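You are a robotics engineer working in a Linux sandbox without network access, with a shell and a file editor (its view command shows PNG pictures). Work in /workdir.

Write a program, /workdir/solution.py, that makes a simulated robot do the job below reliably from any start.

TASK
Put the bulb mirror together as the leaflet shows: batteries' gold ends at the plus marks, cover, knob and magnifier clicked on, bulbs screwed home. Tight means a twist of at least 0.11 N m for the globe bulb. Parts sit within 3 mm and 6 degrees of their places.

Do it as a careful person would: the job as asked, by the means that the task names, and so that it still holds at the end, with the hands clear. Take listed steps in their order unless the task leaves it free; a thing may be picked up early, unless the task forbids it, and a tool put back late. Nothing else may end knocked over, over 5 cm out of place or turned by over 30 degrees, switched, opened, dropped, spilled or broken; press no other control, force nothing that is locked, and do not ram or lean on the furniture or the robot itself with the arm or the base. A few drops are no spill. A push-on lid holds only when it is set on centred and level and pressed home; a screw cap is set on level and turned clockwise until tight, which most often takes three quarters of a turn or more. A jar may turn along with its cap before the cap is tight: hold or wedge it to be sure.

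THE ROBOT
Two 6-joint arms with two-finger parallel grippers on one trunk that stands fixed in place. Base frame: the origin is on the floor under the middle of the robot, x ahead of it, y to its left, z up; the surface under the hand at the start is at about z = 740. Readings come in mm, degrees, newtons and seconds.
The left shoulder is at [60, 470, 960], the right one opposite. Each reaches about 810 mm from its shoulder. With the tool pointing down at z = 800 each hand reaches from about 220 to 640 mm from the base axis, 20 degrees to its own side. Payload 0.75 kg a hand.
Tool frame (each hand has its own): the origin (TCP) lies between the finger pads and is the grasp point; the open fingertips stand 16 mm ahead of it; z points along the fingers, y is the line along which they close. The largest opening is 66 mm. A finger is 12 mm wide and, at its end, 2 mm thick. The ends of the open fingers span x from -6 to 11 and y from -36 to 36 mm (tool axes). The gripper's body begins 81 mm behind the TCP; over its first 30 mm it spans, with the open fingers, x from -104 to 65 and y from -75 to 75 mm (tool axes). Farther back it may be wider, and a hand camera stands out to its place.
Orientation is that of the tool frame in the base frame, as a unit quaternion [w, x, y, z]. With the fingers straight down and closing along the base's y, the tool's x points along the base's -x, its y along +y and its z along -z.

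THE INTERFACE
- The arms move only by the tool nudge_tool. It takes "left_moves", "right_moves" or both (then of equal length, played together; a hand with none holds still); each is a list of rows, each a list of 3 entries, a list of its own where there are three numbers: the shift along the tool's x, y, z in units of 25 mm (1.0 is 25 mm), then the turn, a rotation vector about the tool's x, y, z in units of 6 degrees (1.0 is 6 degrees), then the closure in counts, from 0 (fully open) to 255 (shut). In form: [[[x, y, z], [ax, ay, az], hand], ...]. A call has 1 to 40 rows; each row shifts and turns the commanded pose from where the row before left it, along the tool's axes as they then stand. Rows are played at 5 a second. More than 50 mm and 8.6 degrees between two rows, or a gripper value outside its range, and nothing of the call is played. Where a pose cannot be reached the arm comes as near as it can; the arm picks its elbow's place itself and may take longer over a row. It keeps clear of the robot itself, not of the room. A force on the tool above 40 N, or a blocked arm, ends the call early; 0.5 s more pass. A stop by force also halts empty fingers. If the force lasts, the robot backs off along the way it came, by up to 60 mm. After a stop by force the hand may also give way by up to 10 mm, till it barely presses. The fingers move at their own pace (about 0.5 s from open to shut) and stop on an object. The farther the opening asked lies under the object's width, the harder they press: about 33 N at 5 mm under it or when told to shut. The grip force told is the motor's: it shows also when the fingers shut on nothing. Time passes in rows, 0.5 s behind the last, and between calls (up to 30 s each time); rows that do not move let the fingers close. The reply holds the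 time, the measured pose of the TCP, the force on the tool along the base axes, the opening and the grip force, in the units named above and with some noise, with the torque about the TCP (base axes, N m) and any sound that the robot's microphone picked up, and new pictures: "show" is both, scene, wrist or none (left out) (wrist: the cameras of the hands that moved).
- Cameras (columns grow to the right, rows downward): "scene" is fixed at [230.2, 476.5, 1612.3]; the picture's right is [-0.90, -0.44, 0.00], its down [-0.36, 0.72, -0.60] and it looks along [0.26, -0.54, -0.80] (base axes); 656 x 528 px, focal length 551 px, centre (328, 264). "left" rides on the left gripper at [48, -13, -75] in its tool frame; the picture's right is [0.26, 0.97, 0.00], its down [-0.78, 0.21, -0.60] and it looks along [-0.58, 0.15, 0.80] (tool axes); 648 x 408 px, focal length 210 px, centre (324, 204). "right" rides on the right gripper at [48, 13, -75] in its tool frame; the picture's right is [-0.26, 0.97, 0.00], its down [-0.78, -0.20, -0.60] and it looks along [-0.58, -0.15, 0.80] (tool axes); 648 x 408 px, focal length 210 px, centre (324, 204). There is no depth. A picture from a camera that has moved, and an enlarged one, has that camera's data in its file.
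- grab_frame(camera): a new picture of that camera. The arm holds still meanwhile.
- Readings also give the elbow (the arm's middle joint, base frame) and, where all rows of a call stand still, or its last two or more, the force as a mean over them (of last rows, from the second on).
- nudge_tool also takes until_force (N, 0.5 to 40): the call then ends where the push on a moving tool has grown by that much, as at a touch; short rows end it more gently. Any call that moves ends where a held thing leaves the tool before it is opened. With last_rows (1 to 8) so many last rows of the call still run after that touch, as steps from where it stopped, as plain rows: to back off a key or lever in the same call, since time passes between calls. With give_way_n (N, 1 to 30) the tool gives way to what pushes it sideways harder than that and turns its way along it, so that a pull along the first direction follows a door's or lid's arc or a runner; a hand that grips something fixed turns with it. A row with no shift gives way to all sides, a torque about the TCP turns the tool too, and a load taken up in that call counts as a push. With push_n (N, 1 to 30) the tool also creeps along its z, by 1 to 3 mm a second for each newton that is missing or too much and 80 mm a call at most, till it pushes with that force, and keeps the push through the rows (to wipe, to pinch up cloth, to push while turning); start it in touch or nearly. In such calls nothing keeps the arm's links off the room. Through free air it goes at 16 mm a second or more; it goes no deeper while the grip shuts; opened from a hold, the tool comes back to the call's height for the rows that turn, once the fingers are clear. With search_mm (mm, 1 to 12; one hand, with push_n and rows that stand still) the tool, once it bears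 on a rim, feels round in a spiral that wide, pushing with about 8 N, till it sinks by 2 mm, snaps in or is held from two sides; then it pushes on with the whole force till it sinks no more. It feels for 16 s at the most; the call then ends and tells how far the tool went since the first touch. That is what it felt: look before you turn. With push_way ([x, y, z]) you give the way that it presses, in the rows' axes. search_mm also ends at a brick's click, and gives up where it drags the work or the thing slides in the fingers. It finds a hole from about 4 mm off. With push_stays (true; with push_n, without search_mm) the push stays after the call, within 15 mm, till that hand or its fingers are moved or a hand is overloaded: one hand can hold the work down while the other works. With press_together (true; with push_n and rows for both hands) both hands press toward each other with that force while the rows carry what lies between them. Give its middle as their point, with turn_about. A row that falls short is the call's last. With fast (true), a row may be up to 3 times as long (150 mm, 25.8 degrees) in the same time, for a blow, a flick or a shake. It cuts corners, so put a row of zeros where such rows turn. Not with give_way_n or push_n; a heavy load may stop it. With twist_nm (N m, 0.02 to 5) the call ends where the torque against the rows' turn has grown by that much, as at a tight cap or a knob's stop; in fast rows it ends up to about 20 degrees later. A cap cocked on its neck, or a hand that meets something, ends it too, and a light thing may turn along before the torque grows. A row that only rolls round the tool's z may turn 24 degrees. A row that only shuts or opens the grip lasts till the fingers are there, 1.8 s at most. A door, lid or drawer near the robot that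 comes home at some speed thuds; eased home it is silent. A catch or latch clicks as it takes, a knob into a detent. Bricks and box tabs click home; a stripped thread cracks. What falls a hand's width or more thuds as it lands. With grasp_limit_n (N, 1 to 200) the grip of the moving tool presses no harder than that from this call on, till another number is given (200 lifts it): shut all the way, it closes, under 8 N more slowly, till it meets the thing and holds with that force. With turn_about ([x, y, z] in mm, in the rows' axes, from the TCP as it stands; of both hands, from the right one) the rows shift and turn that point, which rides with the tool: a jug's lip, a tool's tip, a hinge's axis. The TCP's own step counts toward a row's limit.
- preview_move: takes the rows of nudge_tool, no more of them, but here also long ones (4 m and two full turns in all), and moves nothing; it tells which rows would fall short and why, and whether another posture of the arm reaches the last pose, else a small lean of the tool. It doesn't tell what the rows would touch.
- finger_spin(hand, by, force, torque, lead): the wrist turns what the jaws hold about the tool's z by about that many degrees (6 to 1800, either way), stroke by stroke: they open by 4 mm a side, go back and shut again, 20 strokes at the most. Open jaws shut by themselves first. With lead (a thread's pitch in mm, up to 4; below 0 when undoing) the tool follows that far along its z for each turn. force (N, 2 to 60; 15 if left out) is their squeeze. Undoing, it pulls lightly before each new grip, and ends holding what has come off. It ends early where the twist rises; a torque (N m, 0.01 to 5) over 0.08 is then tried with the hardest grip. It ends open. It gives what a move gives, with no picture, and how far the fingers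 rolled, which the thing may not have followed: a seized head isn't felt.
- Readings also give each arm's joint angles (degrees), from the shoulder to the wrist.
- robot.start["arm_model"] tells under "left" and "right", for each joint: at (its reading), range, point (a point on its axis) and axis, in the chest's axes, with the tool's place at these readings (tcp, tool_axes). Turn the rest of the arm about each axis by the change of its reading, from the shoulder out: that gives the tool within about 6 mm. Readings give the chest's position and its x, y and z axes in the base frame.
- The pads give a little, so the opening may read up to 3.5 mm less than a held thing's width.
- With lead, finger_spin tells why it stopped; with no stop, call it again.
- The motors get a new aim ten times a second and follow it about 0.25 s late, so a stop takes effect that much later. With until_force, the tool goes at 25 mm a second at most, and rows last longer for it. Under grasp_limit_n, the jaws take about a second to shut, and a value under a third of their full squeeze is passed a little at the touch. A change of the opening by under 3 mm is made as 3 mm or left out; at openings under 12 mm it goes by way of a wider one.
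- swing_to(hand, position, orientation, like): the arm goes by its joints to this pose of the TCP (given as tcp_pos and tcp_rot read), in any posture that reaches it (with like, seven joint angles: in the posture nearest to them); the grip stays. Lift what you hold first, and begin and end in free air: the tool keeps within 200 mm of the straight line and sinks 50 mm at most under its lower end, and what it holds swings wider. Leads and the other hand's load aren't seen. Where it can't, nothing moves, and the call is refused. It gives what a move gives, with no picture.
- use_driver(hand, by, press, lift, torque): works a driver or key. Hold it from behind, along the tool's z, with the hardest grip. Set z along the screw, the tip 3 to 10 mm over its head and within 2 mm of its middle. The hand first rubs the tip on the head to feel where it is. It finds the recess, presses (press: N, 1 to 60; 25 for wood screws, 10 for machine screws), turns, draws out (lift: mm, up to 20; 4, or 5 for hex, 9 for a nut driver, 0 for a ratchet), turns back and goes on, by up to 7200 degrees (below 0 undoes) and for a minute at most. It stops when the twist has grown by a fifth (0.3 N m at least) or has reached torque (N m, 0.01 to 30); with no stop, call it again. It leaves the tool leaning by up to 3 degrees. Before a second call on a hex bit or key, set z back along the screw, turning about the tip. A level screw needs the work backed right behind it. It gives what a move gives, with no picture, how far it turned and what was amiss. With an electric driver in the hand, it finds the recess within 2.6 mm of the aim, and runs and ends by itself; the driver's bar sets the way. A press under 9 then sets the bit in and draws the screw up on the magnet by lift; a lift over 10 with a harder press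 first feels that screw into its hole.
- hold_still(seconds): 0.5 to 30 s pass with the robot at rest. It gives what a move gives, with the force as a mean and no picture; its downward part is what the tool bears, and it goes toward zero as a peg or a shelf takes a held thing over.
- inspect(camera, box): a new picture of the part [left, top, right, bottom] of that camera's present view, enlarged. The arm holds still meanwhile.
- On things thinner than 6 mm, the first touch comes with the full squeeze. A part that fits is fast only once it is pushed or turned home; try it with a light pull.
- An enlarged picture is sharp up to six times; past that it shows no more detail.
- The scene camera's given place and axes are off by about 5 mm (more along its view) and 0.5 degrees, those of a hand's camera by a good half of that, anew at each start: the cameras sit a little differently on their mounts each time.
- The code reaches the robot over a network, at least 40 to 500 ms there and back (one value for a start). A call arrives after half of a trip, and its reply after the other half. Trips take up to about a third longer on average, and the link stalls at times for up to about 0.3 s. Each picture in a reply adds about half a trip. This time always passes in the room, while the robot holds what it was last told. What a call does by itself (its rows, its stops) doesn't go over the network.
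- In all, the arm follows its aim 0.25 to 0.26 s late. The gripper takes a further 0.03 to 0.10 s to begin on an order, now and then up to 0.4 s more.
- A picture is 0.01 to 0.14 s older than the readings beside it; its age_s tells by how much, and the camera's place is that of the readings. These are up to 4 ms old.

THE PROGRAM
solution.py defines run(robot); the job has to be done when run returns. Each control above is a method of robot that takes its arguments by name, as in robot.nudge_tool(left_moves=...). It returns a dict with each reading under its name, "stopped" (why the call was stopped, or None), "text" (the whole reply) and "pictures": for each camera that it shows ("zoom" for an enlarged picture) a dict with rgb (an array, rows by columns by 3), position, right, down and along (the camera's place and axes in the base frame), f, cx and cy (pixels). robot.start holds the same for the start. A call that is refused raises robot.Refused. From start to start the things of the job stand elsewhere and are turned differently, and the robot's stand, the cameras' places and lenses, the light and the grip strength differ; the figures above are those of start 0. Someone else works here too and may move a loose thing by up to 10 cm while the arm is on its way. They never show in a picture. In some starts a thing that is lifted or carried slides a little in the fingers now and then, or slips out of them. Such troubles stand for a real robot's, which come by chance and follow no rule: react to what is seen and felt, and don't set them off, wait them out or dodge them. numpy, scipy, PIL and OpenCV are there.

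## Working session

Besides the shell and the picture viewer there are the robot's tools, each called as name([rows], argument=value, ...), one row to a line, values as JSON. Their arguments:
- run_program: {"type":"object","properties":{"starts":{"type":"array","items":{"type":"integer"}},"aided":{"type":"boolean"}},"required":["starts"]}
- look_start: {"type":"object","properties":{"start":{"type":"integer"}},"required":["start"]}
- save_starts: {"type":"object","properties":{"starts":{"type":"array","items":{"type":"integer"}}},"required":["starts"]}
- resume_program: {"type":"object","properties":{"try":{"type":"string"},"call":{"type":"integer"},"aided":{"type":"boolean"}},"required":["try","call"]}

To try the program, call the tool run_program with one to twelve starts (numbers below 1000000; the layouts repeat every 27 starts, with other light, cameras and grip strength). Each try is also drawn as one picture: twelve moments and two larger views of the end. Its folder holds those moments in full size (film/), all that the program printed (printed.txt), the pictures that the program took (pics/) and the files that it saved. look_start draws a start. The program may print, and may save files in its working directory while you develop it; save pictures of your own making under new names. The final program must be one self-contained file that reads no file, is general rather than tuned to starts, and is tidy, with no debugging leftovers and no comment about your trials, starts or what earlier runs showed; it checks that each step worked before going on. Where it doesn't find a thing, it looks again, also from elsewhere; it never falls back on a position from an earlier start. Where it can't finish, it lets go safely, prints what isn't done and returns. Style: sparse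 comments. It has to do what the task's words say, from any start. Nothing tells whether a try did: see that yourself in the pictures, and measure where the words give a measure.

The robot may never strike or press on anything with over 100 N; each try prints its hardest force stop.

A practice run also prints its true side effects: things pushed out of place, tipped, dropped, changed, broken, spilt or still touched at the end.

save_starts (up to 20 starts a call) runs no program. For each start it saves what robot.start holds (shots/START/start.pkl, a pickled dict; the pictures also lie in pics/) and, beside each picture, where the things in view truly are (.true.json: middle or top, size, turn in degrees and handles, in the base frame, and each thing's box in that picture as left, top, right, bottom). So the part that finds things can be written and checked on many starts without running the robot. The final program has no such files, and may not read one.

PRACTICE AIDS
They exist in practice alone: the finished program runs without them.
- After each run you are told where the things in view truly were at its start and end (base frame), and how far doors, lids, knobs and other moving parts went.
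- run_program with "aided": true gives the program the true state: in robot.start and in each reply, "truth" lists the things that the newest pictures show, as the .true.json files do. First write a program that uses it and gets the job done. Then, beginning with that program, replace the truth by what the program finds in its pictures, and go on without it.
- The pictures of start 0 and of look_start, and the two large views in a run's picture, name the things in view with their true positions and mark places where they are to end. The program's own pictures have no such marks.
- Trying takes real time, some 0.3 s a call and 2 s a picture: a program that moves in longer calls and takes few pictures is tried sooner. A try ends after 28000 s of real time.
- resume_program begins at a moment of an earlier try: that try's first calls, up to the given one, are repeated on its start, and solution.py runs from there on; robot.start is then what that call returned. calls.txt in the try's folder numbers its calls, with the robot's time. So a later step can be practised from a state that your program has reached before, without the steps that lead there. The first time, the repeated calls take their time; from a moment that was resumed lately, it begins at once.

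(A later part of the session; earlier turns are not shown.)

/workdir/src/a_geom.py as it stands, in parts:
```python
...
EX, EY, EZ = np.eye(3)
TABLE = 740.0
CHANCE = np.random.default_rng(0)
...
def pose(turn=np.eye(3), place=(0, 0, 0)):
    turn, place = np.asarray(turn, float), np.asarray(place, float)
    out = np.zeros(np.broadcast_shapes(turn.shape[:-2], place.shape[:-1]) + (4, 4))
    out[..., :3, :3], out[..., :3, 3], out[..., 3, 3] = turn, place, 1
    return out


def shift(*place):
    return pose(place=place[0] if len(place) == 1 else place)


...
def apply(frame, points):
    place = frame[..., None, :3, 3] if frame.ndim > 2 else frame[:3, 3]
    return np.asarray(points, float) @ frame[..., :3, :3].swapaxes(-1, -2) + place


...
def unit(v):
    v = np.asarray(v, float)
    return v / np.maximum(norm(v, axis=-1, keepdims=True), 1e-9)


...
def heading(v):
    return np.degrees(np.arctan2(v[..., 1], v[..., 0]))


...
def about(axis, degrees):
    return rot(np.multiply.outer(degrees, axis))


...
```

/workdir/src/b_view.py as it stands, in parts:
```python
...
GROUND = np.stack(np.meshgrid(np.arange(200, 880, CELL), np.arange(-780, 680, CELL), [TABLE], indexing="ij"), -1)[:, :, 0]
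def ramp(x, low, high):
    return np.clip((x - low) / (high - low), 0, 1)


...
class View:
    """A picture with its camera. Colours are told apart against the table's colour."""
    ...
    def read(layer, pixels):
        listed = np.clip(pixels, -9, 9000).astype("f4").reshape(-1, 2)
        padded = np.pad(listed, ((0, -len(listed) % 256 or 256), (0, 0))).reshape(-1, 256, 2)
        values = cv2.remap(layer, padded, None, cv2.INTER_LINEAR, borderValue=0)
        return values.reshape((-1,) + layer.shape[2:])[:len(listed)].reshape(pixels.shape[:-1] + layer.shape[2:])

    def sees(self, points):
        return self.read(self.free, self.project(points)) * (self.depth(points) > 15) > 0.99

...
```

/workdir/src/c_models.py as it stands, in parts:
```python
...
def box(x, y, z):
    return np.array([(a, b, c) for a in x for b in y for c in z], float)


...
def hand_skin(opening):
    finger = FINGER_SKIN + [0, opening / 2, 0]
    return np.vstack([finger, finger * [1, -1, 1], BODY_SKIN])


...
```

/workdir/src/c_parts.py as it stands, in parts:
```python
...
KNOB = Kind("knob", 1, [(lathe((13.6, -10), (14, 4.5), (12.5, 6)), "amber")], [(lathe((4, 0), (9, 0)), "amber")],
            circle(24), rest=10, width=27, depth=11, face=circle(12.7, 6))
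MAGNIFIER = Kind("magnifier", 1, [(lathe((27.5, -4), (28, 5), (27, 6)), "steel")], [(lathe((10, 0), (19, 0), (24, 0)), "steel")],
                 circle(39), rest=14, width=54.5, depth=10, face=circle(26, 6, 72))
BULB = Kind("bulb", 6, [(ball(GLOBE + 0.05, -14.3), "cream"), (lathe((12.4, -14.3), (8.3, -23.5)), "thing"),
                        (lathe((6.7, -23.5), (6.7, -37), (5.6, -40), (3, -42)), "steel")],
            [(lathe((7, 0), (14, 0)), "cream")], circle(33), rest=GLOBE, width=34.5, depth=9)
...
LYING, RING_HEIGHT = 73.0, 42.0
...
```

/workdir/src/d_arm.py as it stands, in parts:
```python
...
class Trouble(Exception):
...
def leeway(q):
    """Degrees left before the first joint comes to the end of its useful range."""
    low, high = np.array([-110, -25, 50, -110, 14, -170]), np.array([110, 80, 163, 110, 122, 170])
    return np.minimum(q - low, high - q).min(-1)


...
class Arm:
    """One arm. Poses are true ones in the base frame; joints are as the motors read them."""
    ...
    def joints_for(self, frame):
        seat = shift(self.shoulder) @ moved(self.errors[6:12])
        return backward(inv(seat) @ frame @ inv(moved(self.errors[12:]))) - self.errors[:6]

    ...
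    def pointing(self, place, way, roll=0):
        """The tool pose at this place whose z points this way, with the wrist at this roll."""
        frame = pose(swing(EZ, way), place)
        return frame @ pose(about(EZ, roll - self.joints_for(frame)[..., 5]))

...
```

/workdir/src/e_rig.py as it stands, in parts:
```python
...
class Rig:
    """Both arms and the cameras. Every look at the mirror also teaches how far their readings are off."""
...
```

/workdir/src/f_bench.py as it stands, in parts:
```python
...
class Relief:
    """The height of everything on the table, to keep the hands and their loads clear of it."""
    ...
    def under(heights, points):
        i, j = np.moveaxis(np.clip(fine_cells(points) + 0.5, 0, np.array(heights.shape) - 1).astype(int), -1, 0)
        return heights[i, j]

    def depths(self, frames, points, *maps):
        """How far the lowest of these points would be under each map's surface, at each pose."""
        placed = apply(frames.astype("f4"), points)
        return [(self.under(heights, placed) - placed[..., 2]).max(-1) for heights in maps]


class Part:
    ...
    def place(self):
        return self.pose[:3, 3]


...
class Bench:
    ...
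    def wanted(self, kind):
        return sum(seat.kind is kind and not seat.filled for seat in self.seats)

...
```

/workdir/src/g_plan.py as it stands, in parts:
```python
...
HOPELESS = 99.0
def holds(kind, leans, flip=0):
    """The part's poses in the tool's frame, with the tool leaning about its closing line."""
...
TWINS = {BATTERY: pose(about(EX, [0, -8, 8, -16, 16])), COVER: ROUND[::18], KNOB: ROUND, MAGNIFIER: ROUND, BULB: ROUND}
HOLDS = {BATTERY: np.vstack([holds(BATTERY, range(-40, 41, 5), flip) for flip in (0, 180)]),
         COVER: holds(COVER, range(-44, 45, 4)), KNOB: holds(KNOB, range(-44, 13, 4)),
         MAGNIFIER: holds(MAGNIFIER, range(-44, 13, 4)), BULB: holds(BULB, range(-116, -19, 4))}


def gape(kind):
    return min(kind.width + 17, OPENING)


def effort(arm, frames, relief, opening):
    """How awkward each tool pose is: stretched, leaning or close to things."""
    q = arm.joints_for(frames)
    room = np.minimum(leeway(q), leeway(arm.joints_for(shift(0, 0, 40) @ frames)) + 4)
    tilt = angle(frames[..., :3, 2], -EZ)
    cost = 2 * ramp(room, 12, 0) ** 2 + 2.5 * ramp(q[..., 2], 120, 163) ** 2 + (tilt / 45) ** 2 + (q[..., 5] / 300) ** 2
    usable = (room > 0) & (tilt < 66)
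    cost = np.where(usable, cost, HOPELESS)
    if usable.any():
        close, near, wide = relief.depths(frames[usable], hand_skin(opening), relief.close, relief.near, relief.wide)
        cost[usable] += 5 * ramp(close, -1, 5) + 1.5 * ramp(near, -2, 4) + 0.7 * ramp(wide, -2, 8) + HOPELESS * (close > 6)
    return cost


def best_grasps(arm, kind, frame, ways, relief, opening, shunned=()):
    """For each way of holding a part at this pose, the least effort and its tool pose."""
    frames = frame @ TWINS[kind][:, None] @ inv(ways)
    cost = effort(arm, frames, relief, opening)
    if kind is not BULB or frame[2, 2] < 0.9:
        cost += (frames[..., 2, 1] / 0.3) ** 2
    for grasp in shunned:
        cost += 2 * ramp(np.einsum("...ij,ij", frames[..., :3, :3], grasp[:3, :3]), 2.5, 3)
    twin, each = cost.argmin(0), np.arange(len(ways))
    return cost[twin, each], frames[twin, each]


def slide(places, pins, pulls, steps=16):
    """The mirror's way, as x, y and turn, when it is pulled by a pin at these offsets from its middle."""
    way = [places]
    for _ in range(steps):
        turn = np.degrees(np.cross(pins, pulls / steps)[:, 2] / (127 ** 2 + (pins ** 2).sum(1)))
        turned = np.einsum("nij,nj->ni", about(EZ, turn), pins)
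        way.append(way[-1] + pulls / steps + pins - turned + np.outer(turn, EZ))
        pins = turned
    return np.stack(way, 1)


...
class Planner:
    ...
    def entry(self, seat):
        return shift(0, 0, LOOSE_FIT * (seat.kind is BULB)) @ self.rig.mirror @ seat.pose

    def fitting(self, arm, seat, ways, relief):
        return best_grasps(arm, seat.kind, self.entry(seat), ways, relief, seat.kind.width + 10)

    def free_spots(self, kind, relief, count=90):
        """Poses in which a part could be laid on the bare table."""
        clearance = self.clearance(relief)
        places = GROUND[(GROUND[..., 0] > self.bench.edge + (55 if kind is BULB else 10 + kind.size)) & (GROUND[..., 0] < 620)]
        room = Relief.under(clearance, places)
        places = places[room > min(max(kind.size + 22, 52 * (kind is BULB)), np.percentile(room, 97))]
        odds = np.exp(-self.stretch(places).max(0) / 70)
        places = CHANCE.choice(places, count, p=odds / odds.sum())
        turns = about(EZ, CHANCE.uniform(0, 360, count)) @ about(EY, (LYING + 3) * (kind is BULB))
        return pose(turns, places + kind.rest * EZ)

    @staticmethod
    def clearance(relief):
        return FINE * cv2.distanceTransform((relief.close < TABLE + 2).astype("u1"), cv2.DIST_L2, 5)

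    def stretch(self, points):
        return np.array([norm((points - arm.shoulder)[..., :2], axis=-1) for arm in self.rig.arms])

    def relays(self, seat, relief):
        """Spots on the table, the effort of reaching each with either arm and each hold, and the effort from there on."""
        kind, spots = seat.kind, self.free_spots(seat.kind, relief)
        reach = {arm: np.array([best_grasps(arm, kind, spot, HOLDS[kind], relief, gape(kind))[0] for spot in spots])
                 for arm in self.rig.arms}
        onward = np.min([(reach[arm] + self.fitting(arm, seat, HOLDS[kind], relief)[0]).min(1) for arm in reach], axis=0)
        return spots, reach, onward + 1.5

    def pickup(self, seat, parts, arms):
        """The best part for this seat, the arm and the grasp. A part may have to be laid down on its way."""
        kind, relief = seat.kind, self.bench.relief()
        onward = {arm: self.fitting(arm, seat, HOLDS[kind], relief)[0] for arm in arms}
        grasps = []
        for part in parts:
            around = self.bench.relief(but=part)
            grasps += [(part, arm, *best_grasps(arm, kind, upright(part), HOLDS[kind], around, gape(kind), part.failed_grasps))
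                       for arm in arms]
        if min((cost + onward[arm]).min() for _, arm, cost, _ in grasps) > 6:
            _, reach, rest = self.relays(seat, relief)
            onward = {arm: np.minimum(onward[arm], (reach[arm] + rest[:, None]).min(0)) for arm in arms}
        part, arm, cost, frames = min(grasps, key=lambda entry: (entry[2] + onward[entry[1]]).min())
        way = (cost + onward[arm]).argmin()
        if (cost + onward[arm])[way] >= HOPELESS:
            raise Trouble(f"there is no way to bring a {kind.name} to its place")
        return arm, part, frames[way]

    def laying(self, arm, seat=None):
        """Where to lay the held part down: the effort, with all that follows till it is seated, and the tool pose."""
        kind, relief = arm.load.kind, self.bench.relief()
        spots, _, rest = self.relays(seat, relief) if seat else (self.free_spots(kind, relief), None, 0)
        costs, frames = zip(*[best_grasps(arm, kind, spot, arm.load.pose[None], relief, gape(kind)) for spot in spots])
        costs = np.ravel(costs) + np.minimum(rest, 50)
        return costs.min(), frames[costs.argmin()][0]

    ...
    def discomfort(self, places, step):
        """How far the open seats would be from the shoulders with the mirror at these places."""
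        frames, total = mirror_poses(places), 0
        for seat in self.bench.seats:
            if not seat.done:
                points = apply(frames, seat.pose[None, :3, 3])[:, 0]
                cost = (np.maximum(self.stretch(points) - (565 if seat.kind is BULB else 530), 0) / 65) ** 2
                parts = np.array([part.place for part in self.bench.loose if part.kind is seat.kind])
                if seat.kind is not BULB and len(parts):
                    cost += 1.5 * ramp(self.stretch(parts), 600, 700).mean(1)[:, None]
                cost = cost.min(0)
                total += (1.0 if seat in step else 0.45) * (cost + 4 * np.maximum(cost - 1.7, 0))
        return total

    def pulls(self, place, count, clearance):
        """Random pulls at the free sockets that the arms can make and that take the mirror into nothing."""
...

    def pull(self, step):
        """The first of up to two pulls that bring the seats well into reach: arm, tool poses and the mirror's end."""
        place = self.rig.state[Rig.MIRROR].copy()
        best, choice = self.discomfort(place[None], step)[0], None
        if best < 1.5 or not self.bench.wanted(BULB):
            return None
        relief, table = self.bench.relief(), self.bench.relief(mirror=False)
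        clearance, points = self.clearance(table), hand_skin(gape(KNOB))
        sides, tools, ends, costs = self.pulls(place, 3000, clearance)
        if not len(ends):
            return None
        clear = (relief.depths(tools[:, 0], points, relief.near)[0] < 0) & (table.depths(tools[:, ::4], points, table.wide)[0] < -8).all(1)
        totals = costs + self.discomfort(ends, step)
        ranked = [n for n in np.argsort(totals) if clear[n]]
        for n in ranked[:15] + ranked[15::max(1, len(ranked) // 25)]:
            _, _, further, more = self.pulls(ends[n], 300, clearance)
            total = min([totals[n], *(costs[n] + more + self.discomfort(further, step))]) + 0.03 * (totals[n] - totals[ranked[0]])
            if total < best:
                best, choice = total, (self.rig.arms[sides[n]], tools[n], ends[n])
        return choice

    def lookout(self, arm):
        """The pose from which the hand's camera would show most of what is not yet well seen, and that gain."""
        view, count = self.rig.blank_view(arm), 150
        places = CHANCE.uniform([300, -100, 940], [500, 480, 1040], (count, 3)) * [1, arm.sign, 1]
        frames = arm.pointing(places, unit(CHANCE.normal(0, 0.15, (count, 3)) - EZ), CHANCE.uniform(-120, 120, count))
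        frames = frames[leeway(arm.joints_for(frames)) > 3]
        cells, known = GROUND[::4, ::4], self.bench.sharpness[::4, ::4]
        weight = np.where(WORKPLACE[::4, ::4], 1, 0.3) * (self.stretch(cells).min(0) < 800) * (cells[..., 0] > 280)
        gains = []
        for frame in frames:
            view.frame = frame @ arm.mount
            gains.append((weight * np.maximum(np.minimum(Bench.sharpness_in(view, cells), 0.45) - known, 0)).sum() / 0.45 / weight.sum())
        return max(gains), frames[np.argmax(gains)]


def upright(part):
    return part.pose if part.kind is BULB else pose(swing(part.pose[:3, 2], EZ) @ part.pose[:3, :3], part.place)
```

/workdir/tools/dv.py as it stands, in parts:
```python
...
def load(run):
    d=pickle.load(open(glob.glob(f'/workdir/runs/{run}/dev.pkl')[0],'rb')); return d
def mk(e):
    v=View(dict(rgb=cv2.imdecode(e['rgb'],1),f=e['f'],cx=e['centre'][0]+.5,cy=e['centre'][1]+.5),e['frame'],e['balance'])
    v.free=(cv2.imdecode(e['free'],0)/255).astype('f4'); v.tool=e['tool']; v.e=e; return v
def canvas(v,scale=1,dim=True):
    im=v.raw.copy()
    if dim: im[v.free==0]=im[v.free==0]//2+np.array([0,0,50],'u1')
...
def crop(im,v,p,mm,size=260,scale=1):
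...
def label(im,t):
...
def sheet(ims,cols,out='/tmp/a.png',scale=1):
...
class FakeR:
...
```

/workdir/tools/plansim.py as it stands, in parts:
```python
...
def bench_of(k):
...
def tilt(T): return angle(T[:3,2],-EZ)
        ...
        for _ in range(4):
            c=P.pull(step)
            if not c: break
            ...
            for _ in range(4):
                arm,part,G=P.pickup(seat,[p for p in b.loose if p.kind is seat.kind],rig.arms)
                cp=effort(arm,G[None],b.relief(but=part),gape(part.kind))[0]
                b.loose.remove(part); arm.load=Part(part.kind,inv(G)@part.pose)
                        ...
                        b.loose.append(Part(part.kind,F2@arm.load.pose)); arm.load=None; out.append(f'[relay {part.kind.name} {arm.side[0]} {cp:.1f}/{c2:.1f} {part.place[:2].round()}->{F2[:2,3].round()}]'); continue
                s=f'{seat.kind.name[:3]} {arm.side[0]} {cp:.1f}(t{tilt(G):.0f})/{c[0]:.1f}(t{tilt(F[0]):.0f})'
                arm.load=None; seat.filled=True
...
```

View /tmp/a.png

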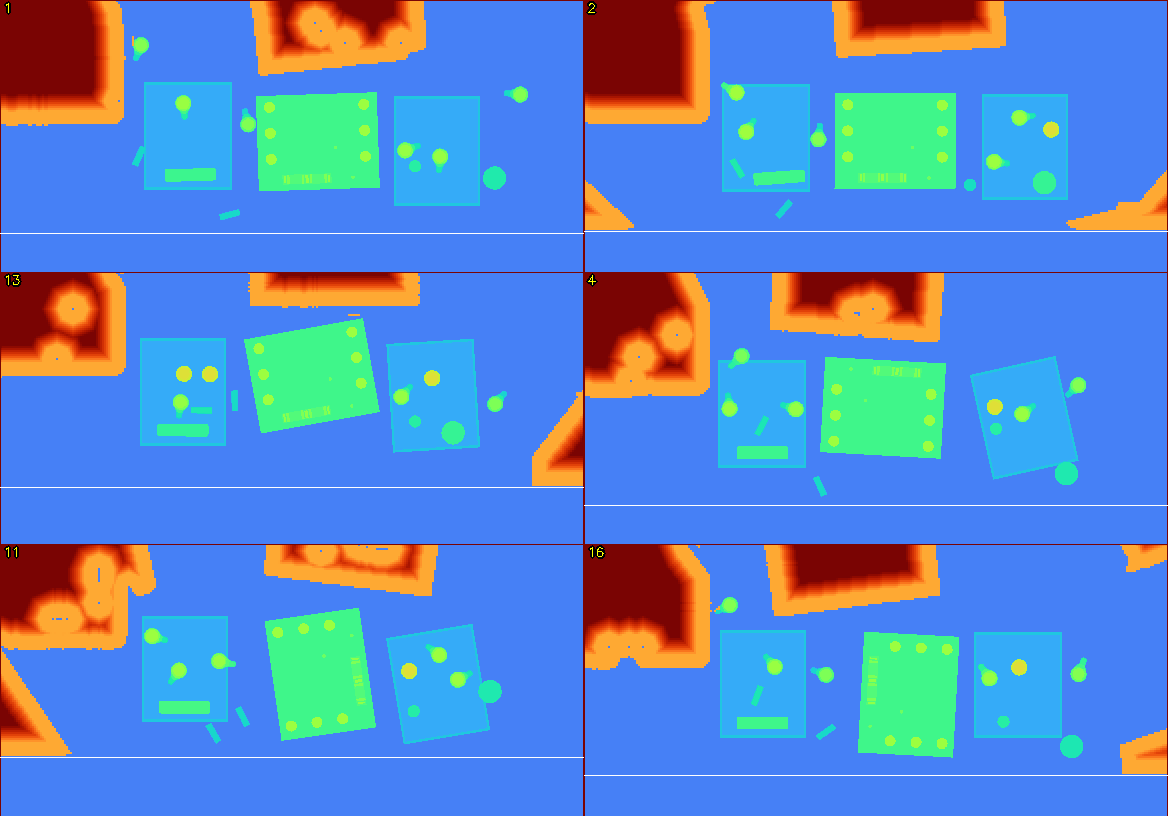

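```bash
cd /workdir && cat > /tmp/t3.py <<'EOF'
import sys; sys.argv=['x']
exec(open('/workdir/tools/plansim.py').read().split("if __name__")[0])
for k in (1,16,25):
    d=load(f'016_start{k}'); 
    al=d['all']; al=al if isinstance(al,list) else list(al.values())
    print([ (t['name'],t['centre'],t['yaw'],t.get('size'),t.get('foot_top_z')) for t in al if 'tub' in t['name'] or ('globe' in t['name'] and t['centre'][0]>640 and t['centre'][1]>0)])
    b=bench_of(k); arm=b.rig.left
    p=max((p for p in b.loose if p.kind is BULB and p.place[1]>0),key=lambda p:p.place[0])
    c=p.place.copy()
    if k==1: c=np.array([764,315,759.])
    tub=[box((565,815),(360,680),(740,830))]
    r=Relief(tub,np.zeros(GROUND.shape[:2],'f4'))
    n=40000
    ways=unit(np.c_[CHANCE.uniform(-1.5,1.5,(n,2)),-np.ones(n)])
    F=arm.pointing(c,ways,CHANCE.uniform(-170,170,n))@shift(-2.6,0,-11)
    q=arm.joints_for(F); ok=leeway(q)>0; F=F[ok]; q=q[ok]
    dep=r.depths(F,hand_skin(46),r.close)[0]
    for i in np.argsort(dep)[:4]: print('  ',c.round(),'depth',dep[i].round(1),'tilt',tilt(F[i]).round(),'bearing',heading(F[i][:,2]).round(),'q',q[i].round(),'bank',F[i][2,1].round(2))
EOF
python /tmp/t3.py; python - <<'EOF'
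import cv2,glob
im=cv2.imread('/workdir/shots/1/pics/000_scene.png') if glob.glob('/workdir/shots/1/pics/000_scene.png') else None
print(glob.glob('/workdir/shots/1/*'),glob.glob('/workdir/shots/1/pics/*')[:8])
EOF
```

```text
[('globe bulb', [754.0, 319.0, 755.0], -142.0, [38.0, 38.0, 61.0], [722.0, 788.0]), ('wash tub', [690.0, 520.0, 785.0], -90.0, [320.0, 250.0, 90.0], [740.0, 830.0])]
   [764. 315. 759.] depth 20.8 tilt 45.0 bearing -1.0 q [ -16.   80.  148.   24.   28. -116.] bank -0.7
   [764. 315. 759.] depth 21.4 tilt 53.0 bearing 9.0 q [ -19.   80.  145.   57.   28. -141.] bank -0.75
   [764. 315. 759.] depth 24.4 tilt 46.0 bearing -0.0 q [ -16.   79.  147.   27.   27. -122.] bank -0.72
   [764. 315. 759.] depth 24.6 tilt 48.0 bearing 2.0 q [ -16.   79.  146.   35.   25. -128.] bank -0.73
[('globe bulb', [719.0, 323.0, 755.0], -121.0, [38.0, 38.0, 61.0], [721.0, 789.0]), ('wash tub', [690.0, 520.0, 785.0], -90.0, [320.0, 250.0, 90.0], [740.0, 830.0])]
   [725. 313. 759.] depth -2.1 tilt 47.0 bearing 23.0 q [-23.  78. 144.  54.  44.  71.] bank 0.39
   [725. 313. 759.] depth -2.1 tilt 42.0 bearing 25.0 q [-23.  80. 150.  45.  48.  76.] bank 0.39
   [725. 313. 759.] depth -2.0 tilt 46.0 bearing 25.0 q [-24.  80. 147.  52.  47.  71.] bank 0.39
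   [725. 313. 759.] depth -1.8 tilt 51.0 bearing 27.0 q [ -24.   79.  145.   60.   46. -114.] bank -0.38
[('globe bulb', [655.0, 348.0, 762.0], -47.0, [38.0, 38.0, 61.0], [732.0, 791.0]), ('wash tub', [690.0, 570.0, 785.0], -90.0, [320.0, 250.0, 90.0], [740.0, 830.0])]
   [648. 341. 764.] depth -14.4 tilt 16.0 bearing 66.0 q [ -17.   79.  159.   14.   80. -109.] bank -0.11
   [648. 341. 764.] depth -14.1 tilt 26.0 bearing 62.0 q [-21.  77. 152.  25.  75.  76.] bank 0.11
   [648. 341. 764.] depth -14.0 tilt 52.0 bearing 60.0 q [ -27.   80.  147.   52.   76. -113.] bank -0.09
   [648. 341. 764.] depth -13.7 tilt 53.0 bearing 60.0 q [ -28.   80.  147.   54.   76. -110.] bank -0.04
['/workdir/shots/1/start.pkl', '/workdir/shots/1/pics'] ['/workdir/shots/1/pics/000_scene.png', '/workdir/shots/1/pics/000_left.json', '/workdir/shots/1/pics/000_left.png', '/workdir/shots/1/pics/000_scene.json', '/workdir/shots/1/pics/000_scene.true.json', '/workdir/shots/1/pics/000_right.true.json', '/workdir/shots/1/pics/000_right.png', '/workdir/shots/1/pics/000_left.true.json']
```

```bash
cd /workdir && cat > /tmp/t4.py <<'EOF'
import sys; sys.argv=['x']
exec(open('/workdir/tools/plansim.py').read().split("if __name__")[0])
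s=FakeR(1).start
print([(j['at'],j['range']) for j in (s['arm_model']['left']['joints'] if 'joints' in s['arm_model']['left'] else [])] or {k:s['arm_model']['left'][k] for k in ('at','range')})
print(Arm(FakeR(1),'left').q)
ims=[]
d=load('016_start1')
for e in d['views']:
    if e['side']=='left' and e['tag']!='mirror':
        v=mk(e); P=np.array([754,330,760.])
        if v.sees(P[None])[0] and len(ims)<2 and norm(v.eye-P)<450: ims.append(label(crop(canvas(v,2,False),v,P,130,420,2),e['tag']))
for k in (1,16):
    v=View(FakeR(k).start['pictures']['scene']); ims.append(label(crop(canvas(v,2,False),v,[720,360,760],170,420,2),k))
sheet(ims,2)
EOF
python /tmp/t4.py
```

```text
{'at': [60.15, 13.95, 0.0, 72.29, 0.03, 94.48, 60.04], 'range': [[-175.0, 175.0], [-104.0, 70.0], [0.0, 0.0], [2.0, 178.0], [-175.0, 175.0], [-105.0, 126.0], [-175.0, 175.0]]}
[-60.11  25.24 118.96  -0.01  94.32 -60.  ]
```

View /tmp/a.png

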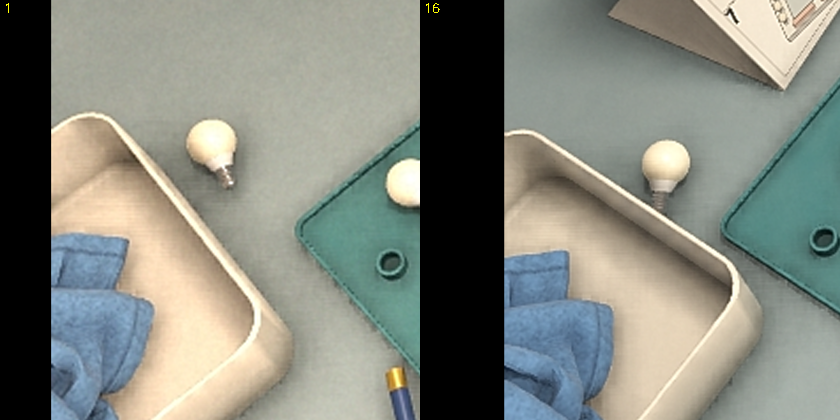

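```bash
cd /workdir && python - <<'EOF'
s=open('src/g_plan.py').read()
s=s.replace('''MAGNIFIER: holds(MAGNIFIER, range(-44, 13, 4)), BULB: holds(BULB, range(-116, -19, 4))}''',
'''MAGNIFIER: holds(MAGNIFIER, range(-44, 13, 4)),
         BULB: np.vstack([shift(BULB.contact) @ pose(about(EX, skew)) @ shift(-BULB.contact) @ holds(BULB, leans)
                          for skew, leans in [(0, range(-124, 125, 4))]] +
                         [holds(BULB, range(-124, 125, 8)) @ pose(about(EX, skew)) for skew in (-36, -18, 18, 36)])}''')
s=s.replace('''np.vstack([shift(BULB.contact) @ pose(about(EX, skew)) @ shift(-BULB.contact) @ holds(BULB, leans)
                          for skew, leans in [(0, range(-124, 125, 4))]] +
                         [holds(BULB, range(-124, 125, 8)) @ pose(about(EX, skew)) for skew in (-36, -18, 18, 36)])}''',
'''np.vstack([holds(BULB, range(-124, 125, 8 if skew else 4)) @ pose(about(EX, skew)) for skew in (0, -18, 18, -36, 36)])}''')
a=s.index("def best_grasps"); b=s.index("def slide")
s=s[:a]+'''def best_grasps(arm, kind, frame, ways, relief, opening, shunned=(), most_bank=0.5):
    """For each way of holding a part at this pose, the least effort and its tool pose."""
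    frames = frame @ TWINS[kind][:, None] @ inv(ways)
    bank = abs(frames[..., 2, 1])
    usable = (bank < most_bank) & (frames[..., 2, 2] < -0.4)
    cost = np.full(bank.shape, HOPELESS)
    if usable.any():
        cost[usable] = effort(arm, frames[usable], relief, opening) + (bank[usable] / 0.3) ** 2
    for grasp in shunned:
        cost += 2 * ramp(np.einsum("...ij,ij", frames[..., :3, :3], grasp[:3, :3]), 2.5, 3)
    twin, each = cost.argmin(0), np.arange(len(ways))
    return cost[twin, each], frames[twin, each]


'''+s[b:]
s=s.replace('''    usable = (room > 0) & (tilt < 66)
''','''    usable = room > 0
''')
a=s.index("    def fitting("); b=s.index("    @staticmethod\n    def clearance")
s=s[:a]+'''    def fitting(self, arm, seat, ways, relief):
        cost, frames = best_grasps(arm, seat.kind, self.entry(seat), ways, relief, seat.kind.width + 10)
        if seat.kind is BULB:  # the camera has to see the cap, and the socket from above
            cost = cost + 20 * ramp(-ways[:, 0, 2], 0.42, 0.25) + 4 * ramp(-ways[:, 2, 2], 0.72, 0.45)
        return cost, frames

    def free_spots(self, kind, relief, count=80):
        """Poses in which a part could be laid on the bare table."""
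        places = CHANCE.uniform([self.bench.edge, -640, TABLE], [620, 500, TABLE], (20000, 3))
        turns = about(EZ, CHANCE.uniform(0, 360, len(places))) @ about(EY, (LYING + 3) * (kind is BULB))
        spots = pose(turns, places + kind.rest * EZ)
        points = apply(spots, kind.hull[::len(kind.hull) // 36])
        room = Relief.under(self.clearance(relief), points).min(1)
        safe = (room > 12) & (points[..., 0].min(1) > self.bench.edge + (40 if kind is BULB else 12))
        stretch = self.stretch(places)
        odds = safe * ramp(room, 8, 30) * (np.exp(-np.maximum(stretch.max(0) - 560, 0) / 45) + 0.01 * ramp(stretch.min(0), 560, 450))
        return CHANCE.choice(spots, count, p=odds / odds.sum())

'''+s[b:]
s=s.replace("best_grasps(arm, kind, spot, HOLDS[kind], relief, gape(kind))[0] for spot in spots])\n","best_grasps(arm, kind, spot, HOLDS[kind], relief, gape(kind), most_bank=0.2)[0] for spot in spots])\n")
a=s.index("    def pickup("); b=s.index("    def laying(")
s=s[:a]+'''    def pickup(self, seat, parts, arms, relay_above=6):
        """The least effort for filling this seat, with its arm, part and grasp. The part may have to be laid down on its way."""
        kind, relief = seat.kind, self.bench.relief()
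        onward = {arm: self.fitting(arm, seat, HOLDS[kind], relief)[0] for arm in arms}
        later = [self.entry(other)[:3, 3] for step in self.bench.steps if seat not in step
                 for other in step if other.kind is kind and not other.filled]
        grasps = []
        for part in parts:
            around = self.bench.relief(but=part)
            for arm in arms:
                cost, frames = best_grasps(arm, kind, upright(part), HOLDS[kind], around, gape(kind), part.failed_grasps)
                if later:  # better left for the other row
                    cost += 3 * ramp(norm(part.place - self.entry(seat)[:3, 3]) - norm(part.place - np.mean(later, axis=0)), -100, 200)
                grasps.append((part, arm, cost, frames))
        if min((cost + onward[arm]).min() for _, arm, cost, _ in grasps) > relay_above:
            _, reach, rest = self.relays(seat, relief)
            onward = {arm: np.minimum(onward[arm], (reach[arm] + rest[:, None]).min(0)) for arm in arms}
        part, arm, cost, frames = min(grasps, key=lambda entry: (entry[2] + onward[entry[1]]).min())
        cost = cost + onward[arm]
        return cost.min(), arm, part, frames[cost.argmin()]

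'''+s[b:]
a=s.index("    def pull(self"); b=s.index("    def lookout(")
s=s[:a]+'''    def first_pulls(self, step):
        """Pulls that can be made now, best first, as (cost, cost with the discomfort after it, (arm, tool poses, end))."""
        relief, table = self.bench.relief(), self.bench.relief(mirror=False)
        sides, tools, ends, costs = self.pulls(self.rig.state[Rig.MIRROR], 3000, self.clearance(table))
        if not len(ends):
            return []
        points = hand_skin(gape(KNOB))
        clear = (relief.depths(tools[:, 0], points, relief.near)[0] < 0) & (table.depths(tools[:, ::4], points, table.wide)[0] < -8).all(1)
        totals = costs + self.discomfort(ends, step)
        return [(costs[n], totals[n], (self.rig.arms[sides[n]], tools[n], ends[n])) for n in np.argsort(totals) if clear[n]]

    def pull_into_reach(self, step):
        """The first of up to two pulls that bring the seats well into reach, if that is worth it."""
        best, choice = self.discomfort(self.rig.state[None, Rig.MIRROR], step)[0], None
        if best < 1.5 or not self.bench.wanted(BULB):
            return None
        ranked, clearance = self.first_pulls(step), self.clearance(self.bench.relief(mirror=False))
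        for cost, total, pull in ranked[:15] + ranked[15::max(1, len(ranked) // 25)]:
            _, _, further, more = self.pulls(pull[2], 300, clearance)
            total = min([total, *(cost + more + self.discomfort(further, step))]) + 0.03 * (total - ranked[0][1])
            if total < best:
                best, choice = total, pull
        return choice

    def pull_aside(self, step, seat, parts, present):
        """A pull after which this seat is clearly easier to fill than it is now."""
        ranked, place = self.first_pulls(step), self.rig.state[Rig.MIRROR].copy()
        best, choice = min(present, 40) - 3, None
        for cost, total, pull in ranked[:len(ranked) // 2:max(1, len(ranked) // 24)]:
            self.rig.state[Rig.MIRROR] = pull[2]
            total = self.pickup(seat, parts, self.rig.arms, 9)[0] + 0.7 * cost + 0.3 * total
            if total < best:
                best, choice = total, pull
        self.rig.state[Rig.MIRROR] = place
        return choice

'''+s[b:]
s=s.replace("cost += 1.5 * ramp(self.stretch(parts), 600, 700)","cost += 2.2 * ramp(self.stretch(parts), 600, 700)")
open('src/g_plan.py','w').write(s)

s=open('tools/plansim.py').read()
s=s.replace("P.pull(step)","P.pull_into_reach(step)")
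s=s.replace('''                arm,part,G=P.pickup(seat,[p for p in b.loose if p.kind is seat.kind],rig.arms)
''','''                parts=[p for p in b.loose if p.kind is seat.kind]
                tot,arm,part,G=P.pickup(seat,parts,rig.arms)
                if tot>11:
                    c=P.pull_aside(step,seat,parts,tot)
                    if c: rig.state[42:]=c[2]; out.append(f'ASIDE {tot:.0f} {c[0].side[0]} -> {c[2].round()}'); continue
                if tot>=HOPELESS: raise Trouble(f'no way {seat.name} {[p.place.round() for p in parts]}')
''')
s=s.replace("s=f'{seat.kind.name[:3]} {arm.side[0]} {cp:.1f}(t{tilt(G):.0f})/{c[0]:.1f}(t{tilt(F[0]):.0f})'","s=f'{seat.kind.name[:2]}{arm.side[0].upper()} {cp:.0f}/{c[0]:.0f} t{tilt(F[0]):.0f}'")
open('tools/plansim.py','w').write(s)
EOF
export OMP_NUM_THREADS=1; (python tools/plansim.py 1 2 3 4 7 8 > /tmp/p1.txt 2>&1 &  python tools/plansim.py 11 13 16 19 22 25 > /tmp/p2.txt 2>&1; wait); cat /tmp/p1.txt /tmp/p2.txt | sed -e 's/\.\]/]/g' -e 's/\. / /g' -e 's/  */ /g' -e 's/ | /|/g'
```

```text
start 1 edge 295 M [ 523 -117 -88]|PULL r t0 -> [ 435 -110 -121] d=5.1|PULL r t0 -> [ 421 -105 -128] d=3.0|baL 0/1 t10|baL 6/2 t15|coL 0/1 t20|knR 0/0 t8|maR 0/0 t0|buR 1/1 t32 sr16|buL 1/2 t40 sr14|buR 1/1 t36 sl12|[relay bulb r 0.3/3.1 [ 641 -623]->[ 436 -594]]|buR 1/1 t36 sr0|[relay bulb l 0.5/8.1 [619 219]->[427 434]]|[relay bulb l 0.0/5.5 [426 434]->[365 129]]|buR 2/2 t48 sr2|TROUBLE no way right bulb 3 [array([765., 325., 759])] 46s
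start 2 edge 300 M [ 525 -100 -90]|PULL r t22 -> [ 456 -94 -121] d=9.8|PULL l t20 -> [ 408 -81 -100] d=1.9|baL 0/1 t5|baL 0/1 t15|coL 1/1 t12|knR 0/0 t4|maR 0/0 t0|buL 1/1 t40 sl18|buL 1/2 t40 sl8|buR 0/0 t28 sl4|buR 1/1 t36 sr0|buR 1/1 t32 sr4|[relay bulb l 0.9/4.9 [529 91]->[484 488]]|buL 1/2 t44 sr0 11s
start 3 edge 295 M [ 510 -118 186]|PULL r t0 -> [ 407 -100 188] d=3.3|baL 1/2 t25|baL 0/1 t15|coL 0/1 t20|knR 1/0 t4|maR 0/0 t0|buL 1/1 t44 sr14|buR 1/1 t36 sr8|buR 1/1 t36 sr6|buR 1/1 t36 sr0|buL 1/1 t40 sr4|buL 1/2 t44 sr6 6s
start 4 edge 295 M [538 -70 87]|PULL r t0 -> [ 415 -123 67] d=5.8|baR 2/2 t15|[relay battery l 0.2/2.9 [492 233]->[329 95]]|baR 1/1 t20|[relay cover l 0.1/3.5 [426 231]->[345 119]]|coR 1/1 t28|knR 0/1 t16|maR 0/0 t4|buR 0/0 t28 sr0|buR 1/1 t36 sr0|buL 1/1 t44 sr2|buL 1/2 t40 sr12|buR 2/3 t52 sr10|[relay bulb l 4.4/3.6 [667 283]->[392 434]]|buL 1/1 t32 sl2 12s
start 7 edge 290 M [ 525 -100 -112]|PULL r t50 -> [447 -77 -82] d=5.3|PULL r t12 -> [400 -54 -93] d=0.6|baL 0/1 t0|baL 0/1 t10|coL 0/1 t4|knR 0/0 t12|maR 0/0 t0|buL 1/1 t32 sl10|buR 0/1 t28 sl6|[relay bulb l 0.3/3.1 [612 283]->[445 404]]|buL 1/1 t36 sl2|buR 1/3 t47 sr0|[relay bulb r 0.0/3.1 [ 586 -366]->[ 434 -571]]|buR 1/1 t36 sr4|[relay bulb l 0.4/3.5 [587 140]->[456 441]]|buL 1/1 t44 sr4 14s
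start 8 edge 290 M [ 524 -127 -5]|PULL r t0 -> [ 415 -146 10] d=9.7|[relay battery l 0.1/2.1 [488 353]->[316 10]]|baR 0/1 t5|[relay battery l 0.0/2.2 [419 286]->[325 16]]|baR 0/1 t5|coR 7/1 t32|knR 0/0 t4|maR 0/0 t4|buL 0/0 t28 sr0|buR 1/1 t32 sr4|buR 0/1 t28 sr2|buL 0/1 t40 sr16|[relay bulb r 0.1/3.1 [ 607 -314]->[ 534 -597]]|buR 1/1 t32 sr10|[relay bulb l 0.5/3.3 [554 89]->[369 37]]|buR 1/1 t40 sr6 15s
start 11 edge 345 M [ 552 -123 8]|PULL r t0 -> [ 451 -154 2] d=7.5|baR 2/1 t30|[relay battery l 0.6/2.7 [405 144]->[370 36]]|baR 0/1 t15|[relay cover l 0.1/2.9 [469 216]->[396 41]]|coR 0/1 t20|knR 0/0 t4|maR 0/0 t4|buR 0/0 t28 sr0|buR 1/1 t32 sr4|buR 1/0 t28 sr6|buL 2/3 t48 sr22|[relay bulb l 0.1/3.2 [561 230]->[433 40]]|buR 1/1 t40 sr14|[relay bulb l 0.6/3.6 [647 297]->[430 41]]|buR 1/1 t40 sr8 15s
start 13 edge 340 M [ 618 -102 -80]|PULL r t18 -> [ 489 -106 -125] d=20.6|PULL l t36 -> [ 448 -62 -105] d=4.8|baL 1/1 t10|baL 6/1 t15|PULL r t0 -> [464 -50 -95] d=1.4|coL 2/1 t12|knR 0/0 t4|maR 0/0 t4|PULL l t7 -> [446 -66 -85] d=0.8|buL 0/0 t28 sl14|buL 1/0 t28 sl6|buR 0/0 t28 sl4|buR 0/1 t40 sr4|buR 1/0 t28 sr4|[relay bulb l 0.0/7.6 [552 226]->[438 397]]|buL 0/6 t52 sr2 16s
start 16 edge 300 M [ 501 -134 177]|PULL r t31 -> [408 -95 186] d=3.3|baL 0/2 t20|baL 0/1 t15|coL 1/1 t20|knR 0/0 t4|maR 0/0 t0|buR 0/0 t28 sr14|buR 1/1 t36 sr10|buR 1/3 t47 sr6|buL 1/1 t32 sr0|[relay bulb l 0.6/3.3 [550 72]->[430 436]]|buL 1/1 t36 sr4|TROUBLE no way right bulb 1 [array([725., 313., 759])] 35s
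start 19 edge 295 M [523 -97 -95]|PULL r t0 -> [ 441 -117 -119] d=6.8|PULL l t22 -> [ 407 -74 -103] d=1.5|baL 0/1 t5|baL 0/1 t10|coL 0/1 t4|knR 0/0 t4|maR 0/0 t0|buL 0/1 t28 sl18|buL 1/1 t40 sl8|buR 1/1 t32 sl2|buR 1/1 t44 sr0|buR 1/2 t33 sr4|[relay bulb l 0.0/3.5 [550 302]->[440 499]]|buL 1/1 t44 sr2 11s
start 22 edge 290 M [ 477 -133 -88]|PULL r t0 -> [ 411 -107 -115] d=2.9|baL 0/1 t10|baL 4/1 t15|PULL r t0 -> [429 -39 -94] d=0.3|coL 0/1 t4|knR 1/0 t8|maR 0/0 t0|buL 1/1 t32 sl12|buR 1/1 t36 sl6|buR 1/1 t44 sl2|[relay bulb r 0.0/3.2 [ 585 -501]->[ 415 -264]]|buR 1/1 t36 sr2|[relay bulb l 0.5/5.6 [638 293]->[410 492]]|buL 0/4 t48 sr2|[relay bulb l 0.6/3.9 [586 147]->[473 414]]|buL 1/1 t44 sr4 14s
start 25 edge 290 M [525 -50 -90]|PULL r t10 -> [ 491 -7 -103] d=3.2|baL 0/1 t10|baL 3/1 t25|PULL l t17 -> [435 -21 -81] d=0.2|coL 0/1 t4|knR 0/0 t4|maR 0/0 t4|buL 0/0 t28 sl6|buL 0/0 t28 sl4|buL 1/1 t36 sl4|buR 0/0 t28 sr8|buR 1/1 t36 sr6|[relay bulb r 0.0/3.1 [ 503 -227]->[ 485 -623]]|buR 1/1 t36 sr4 9s
```

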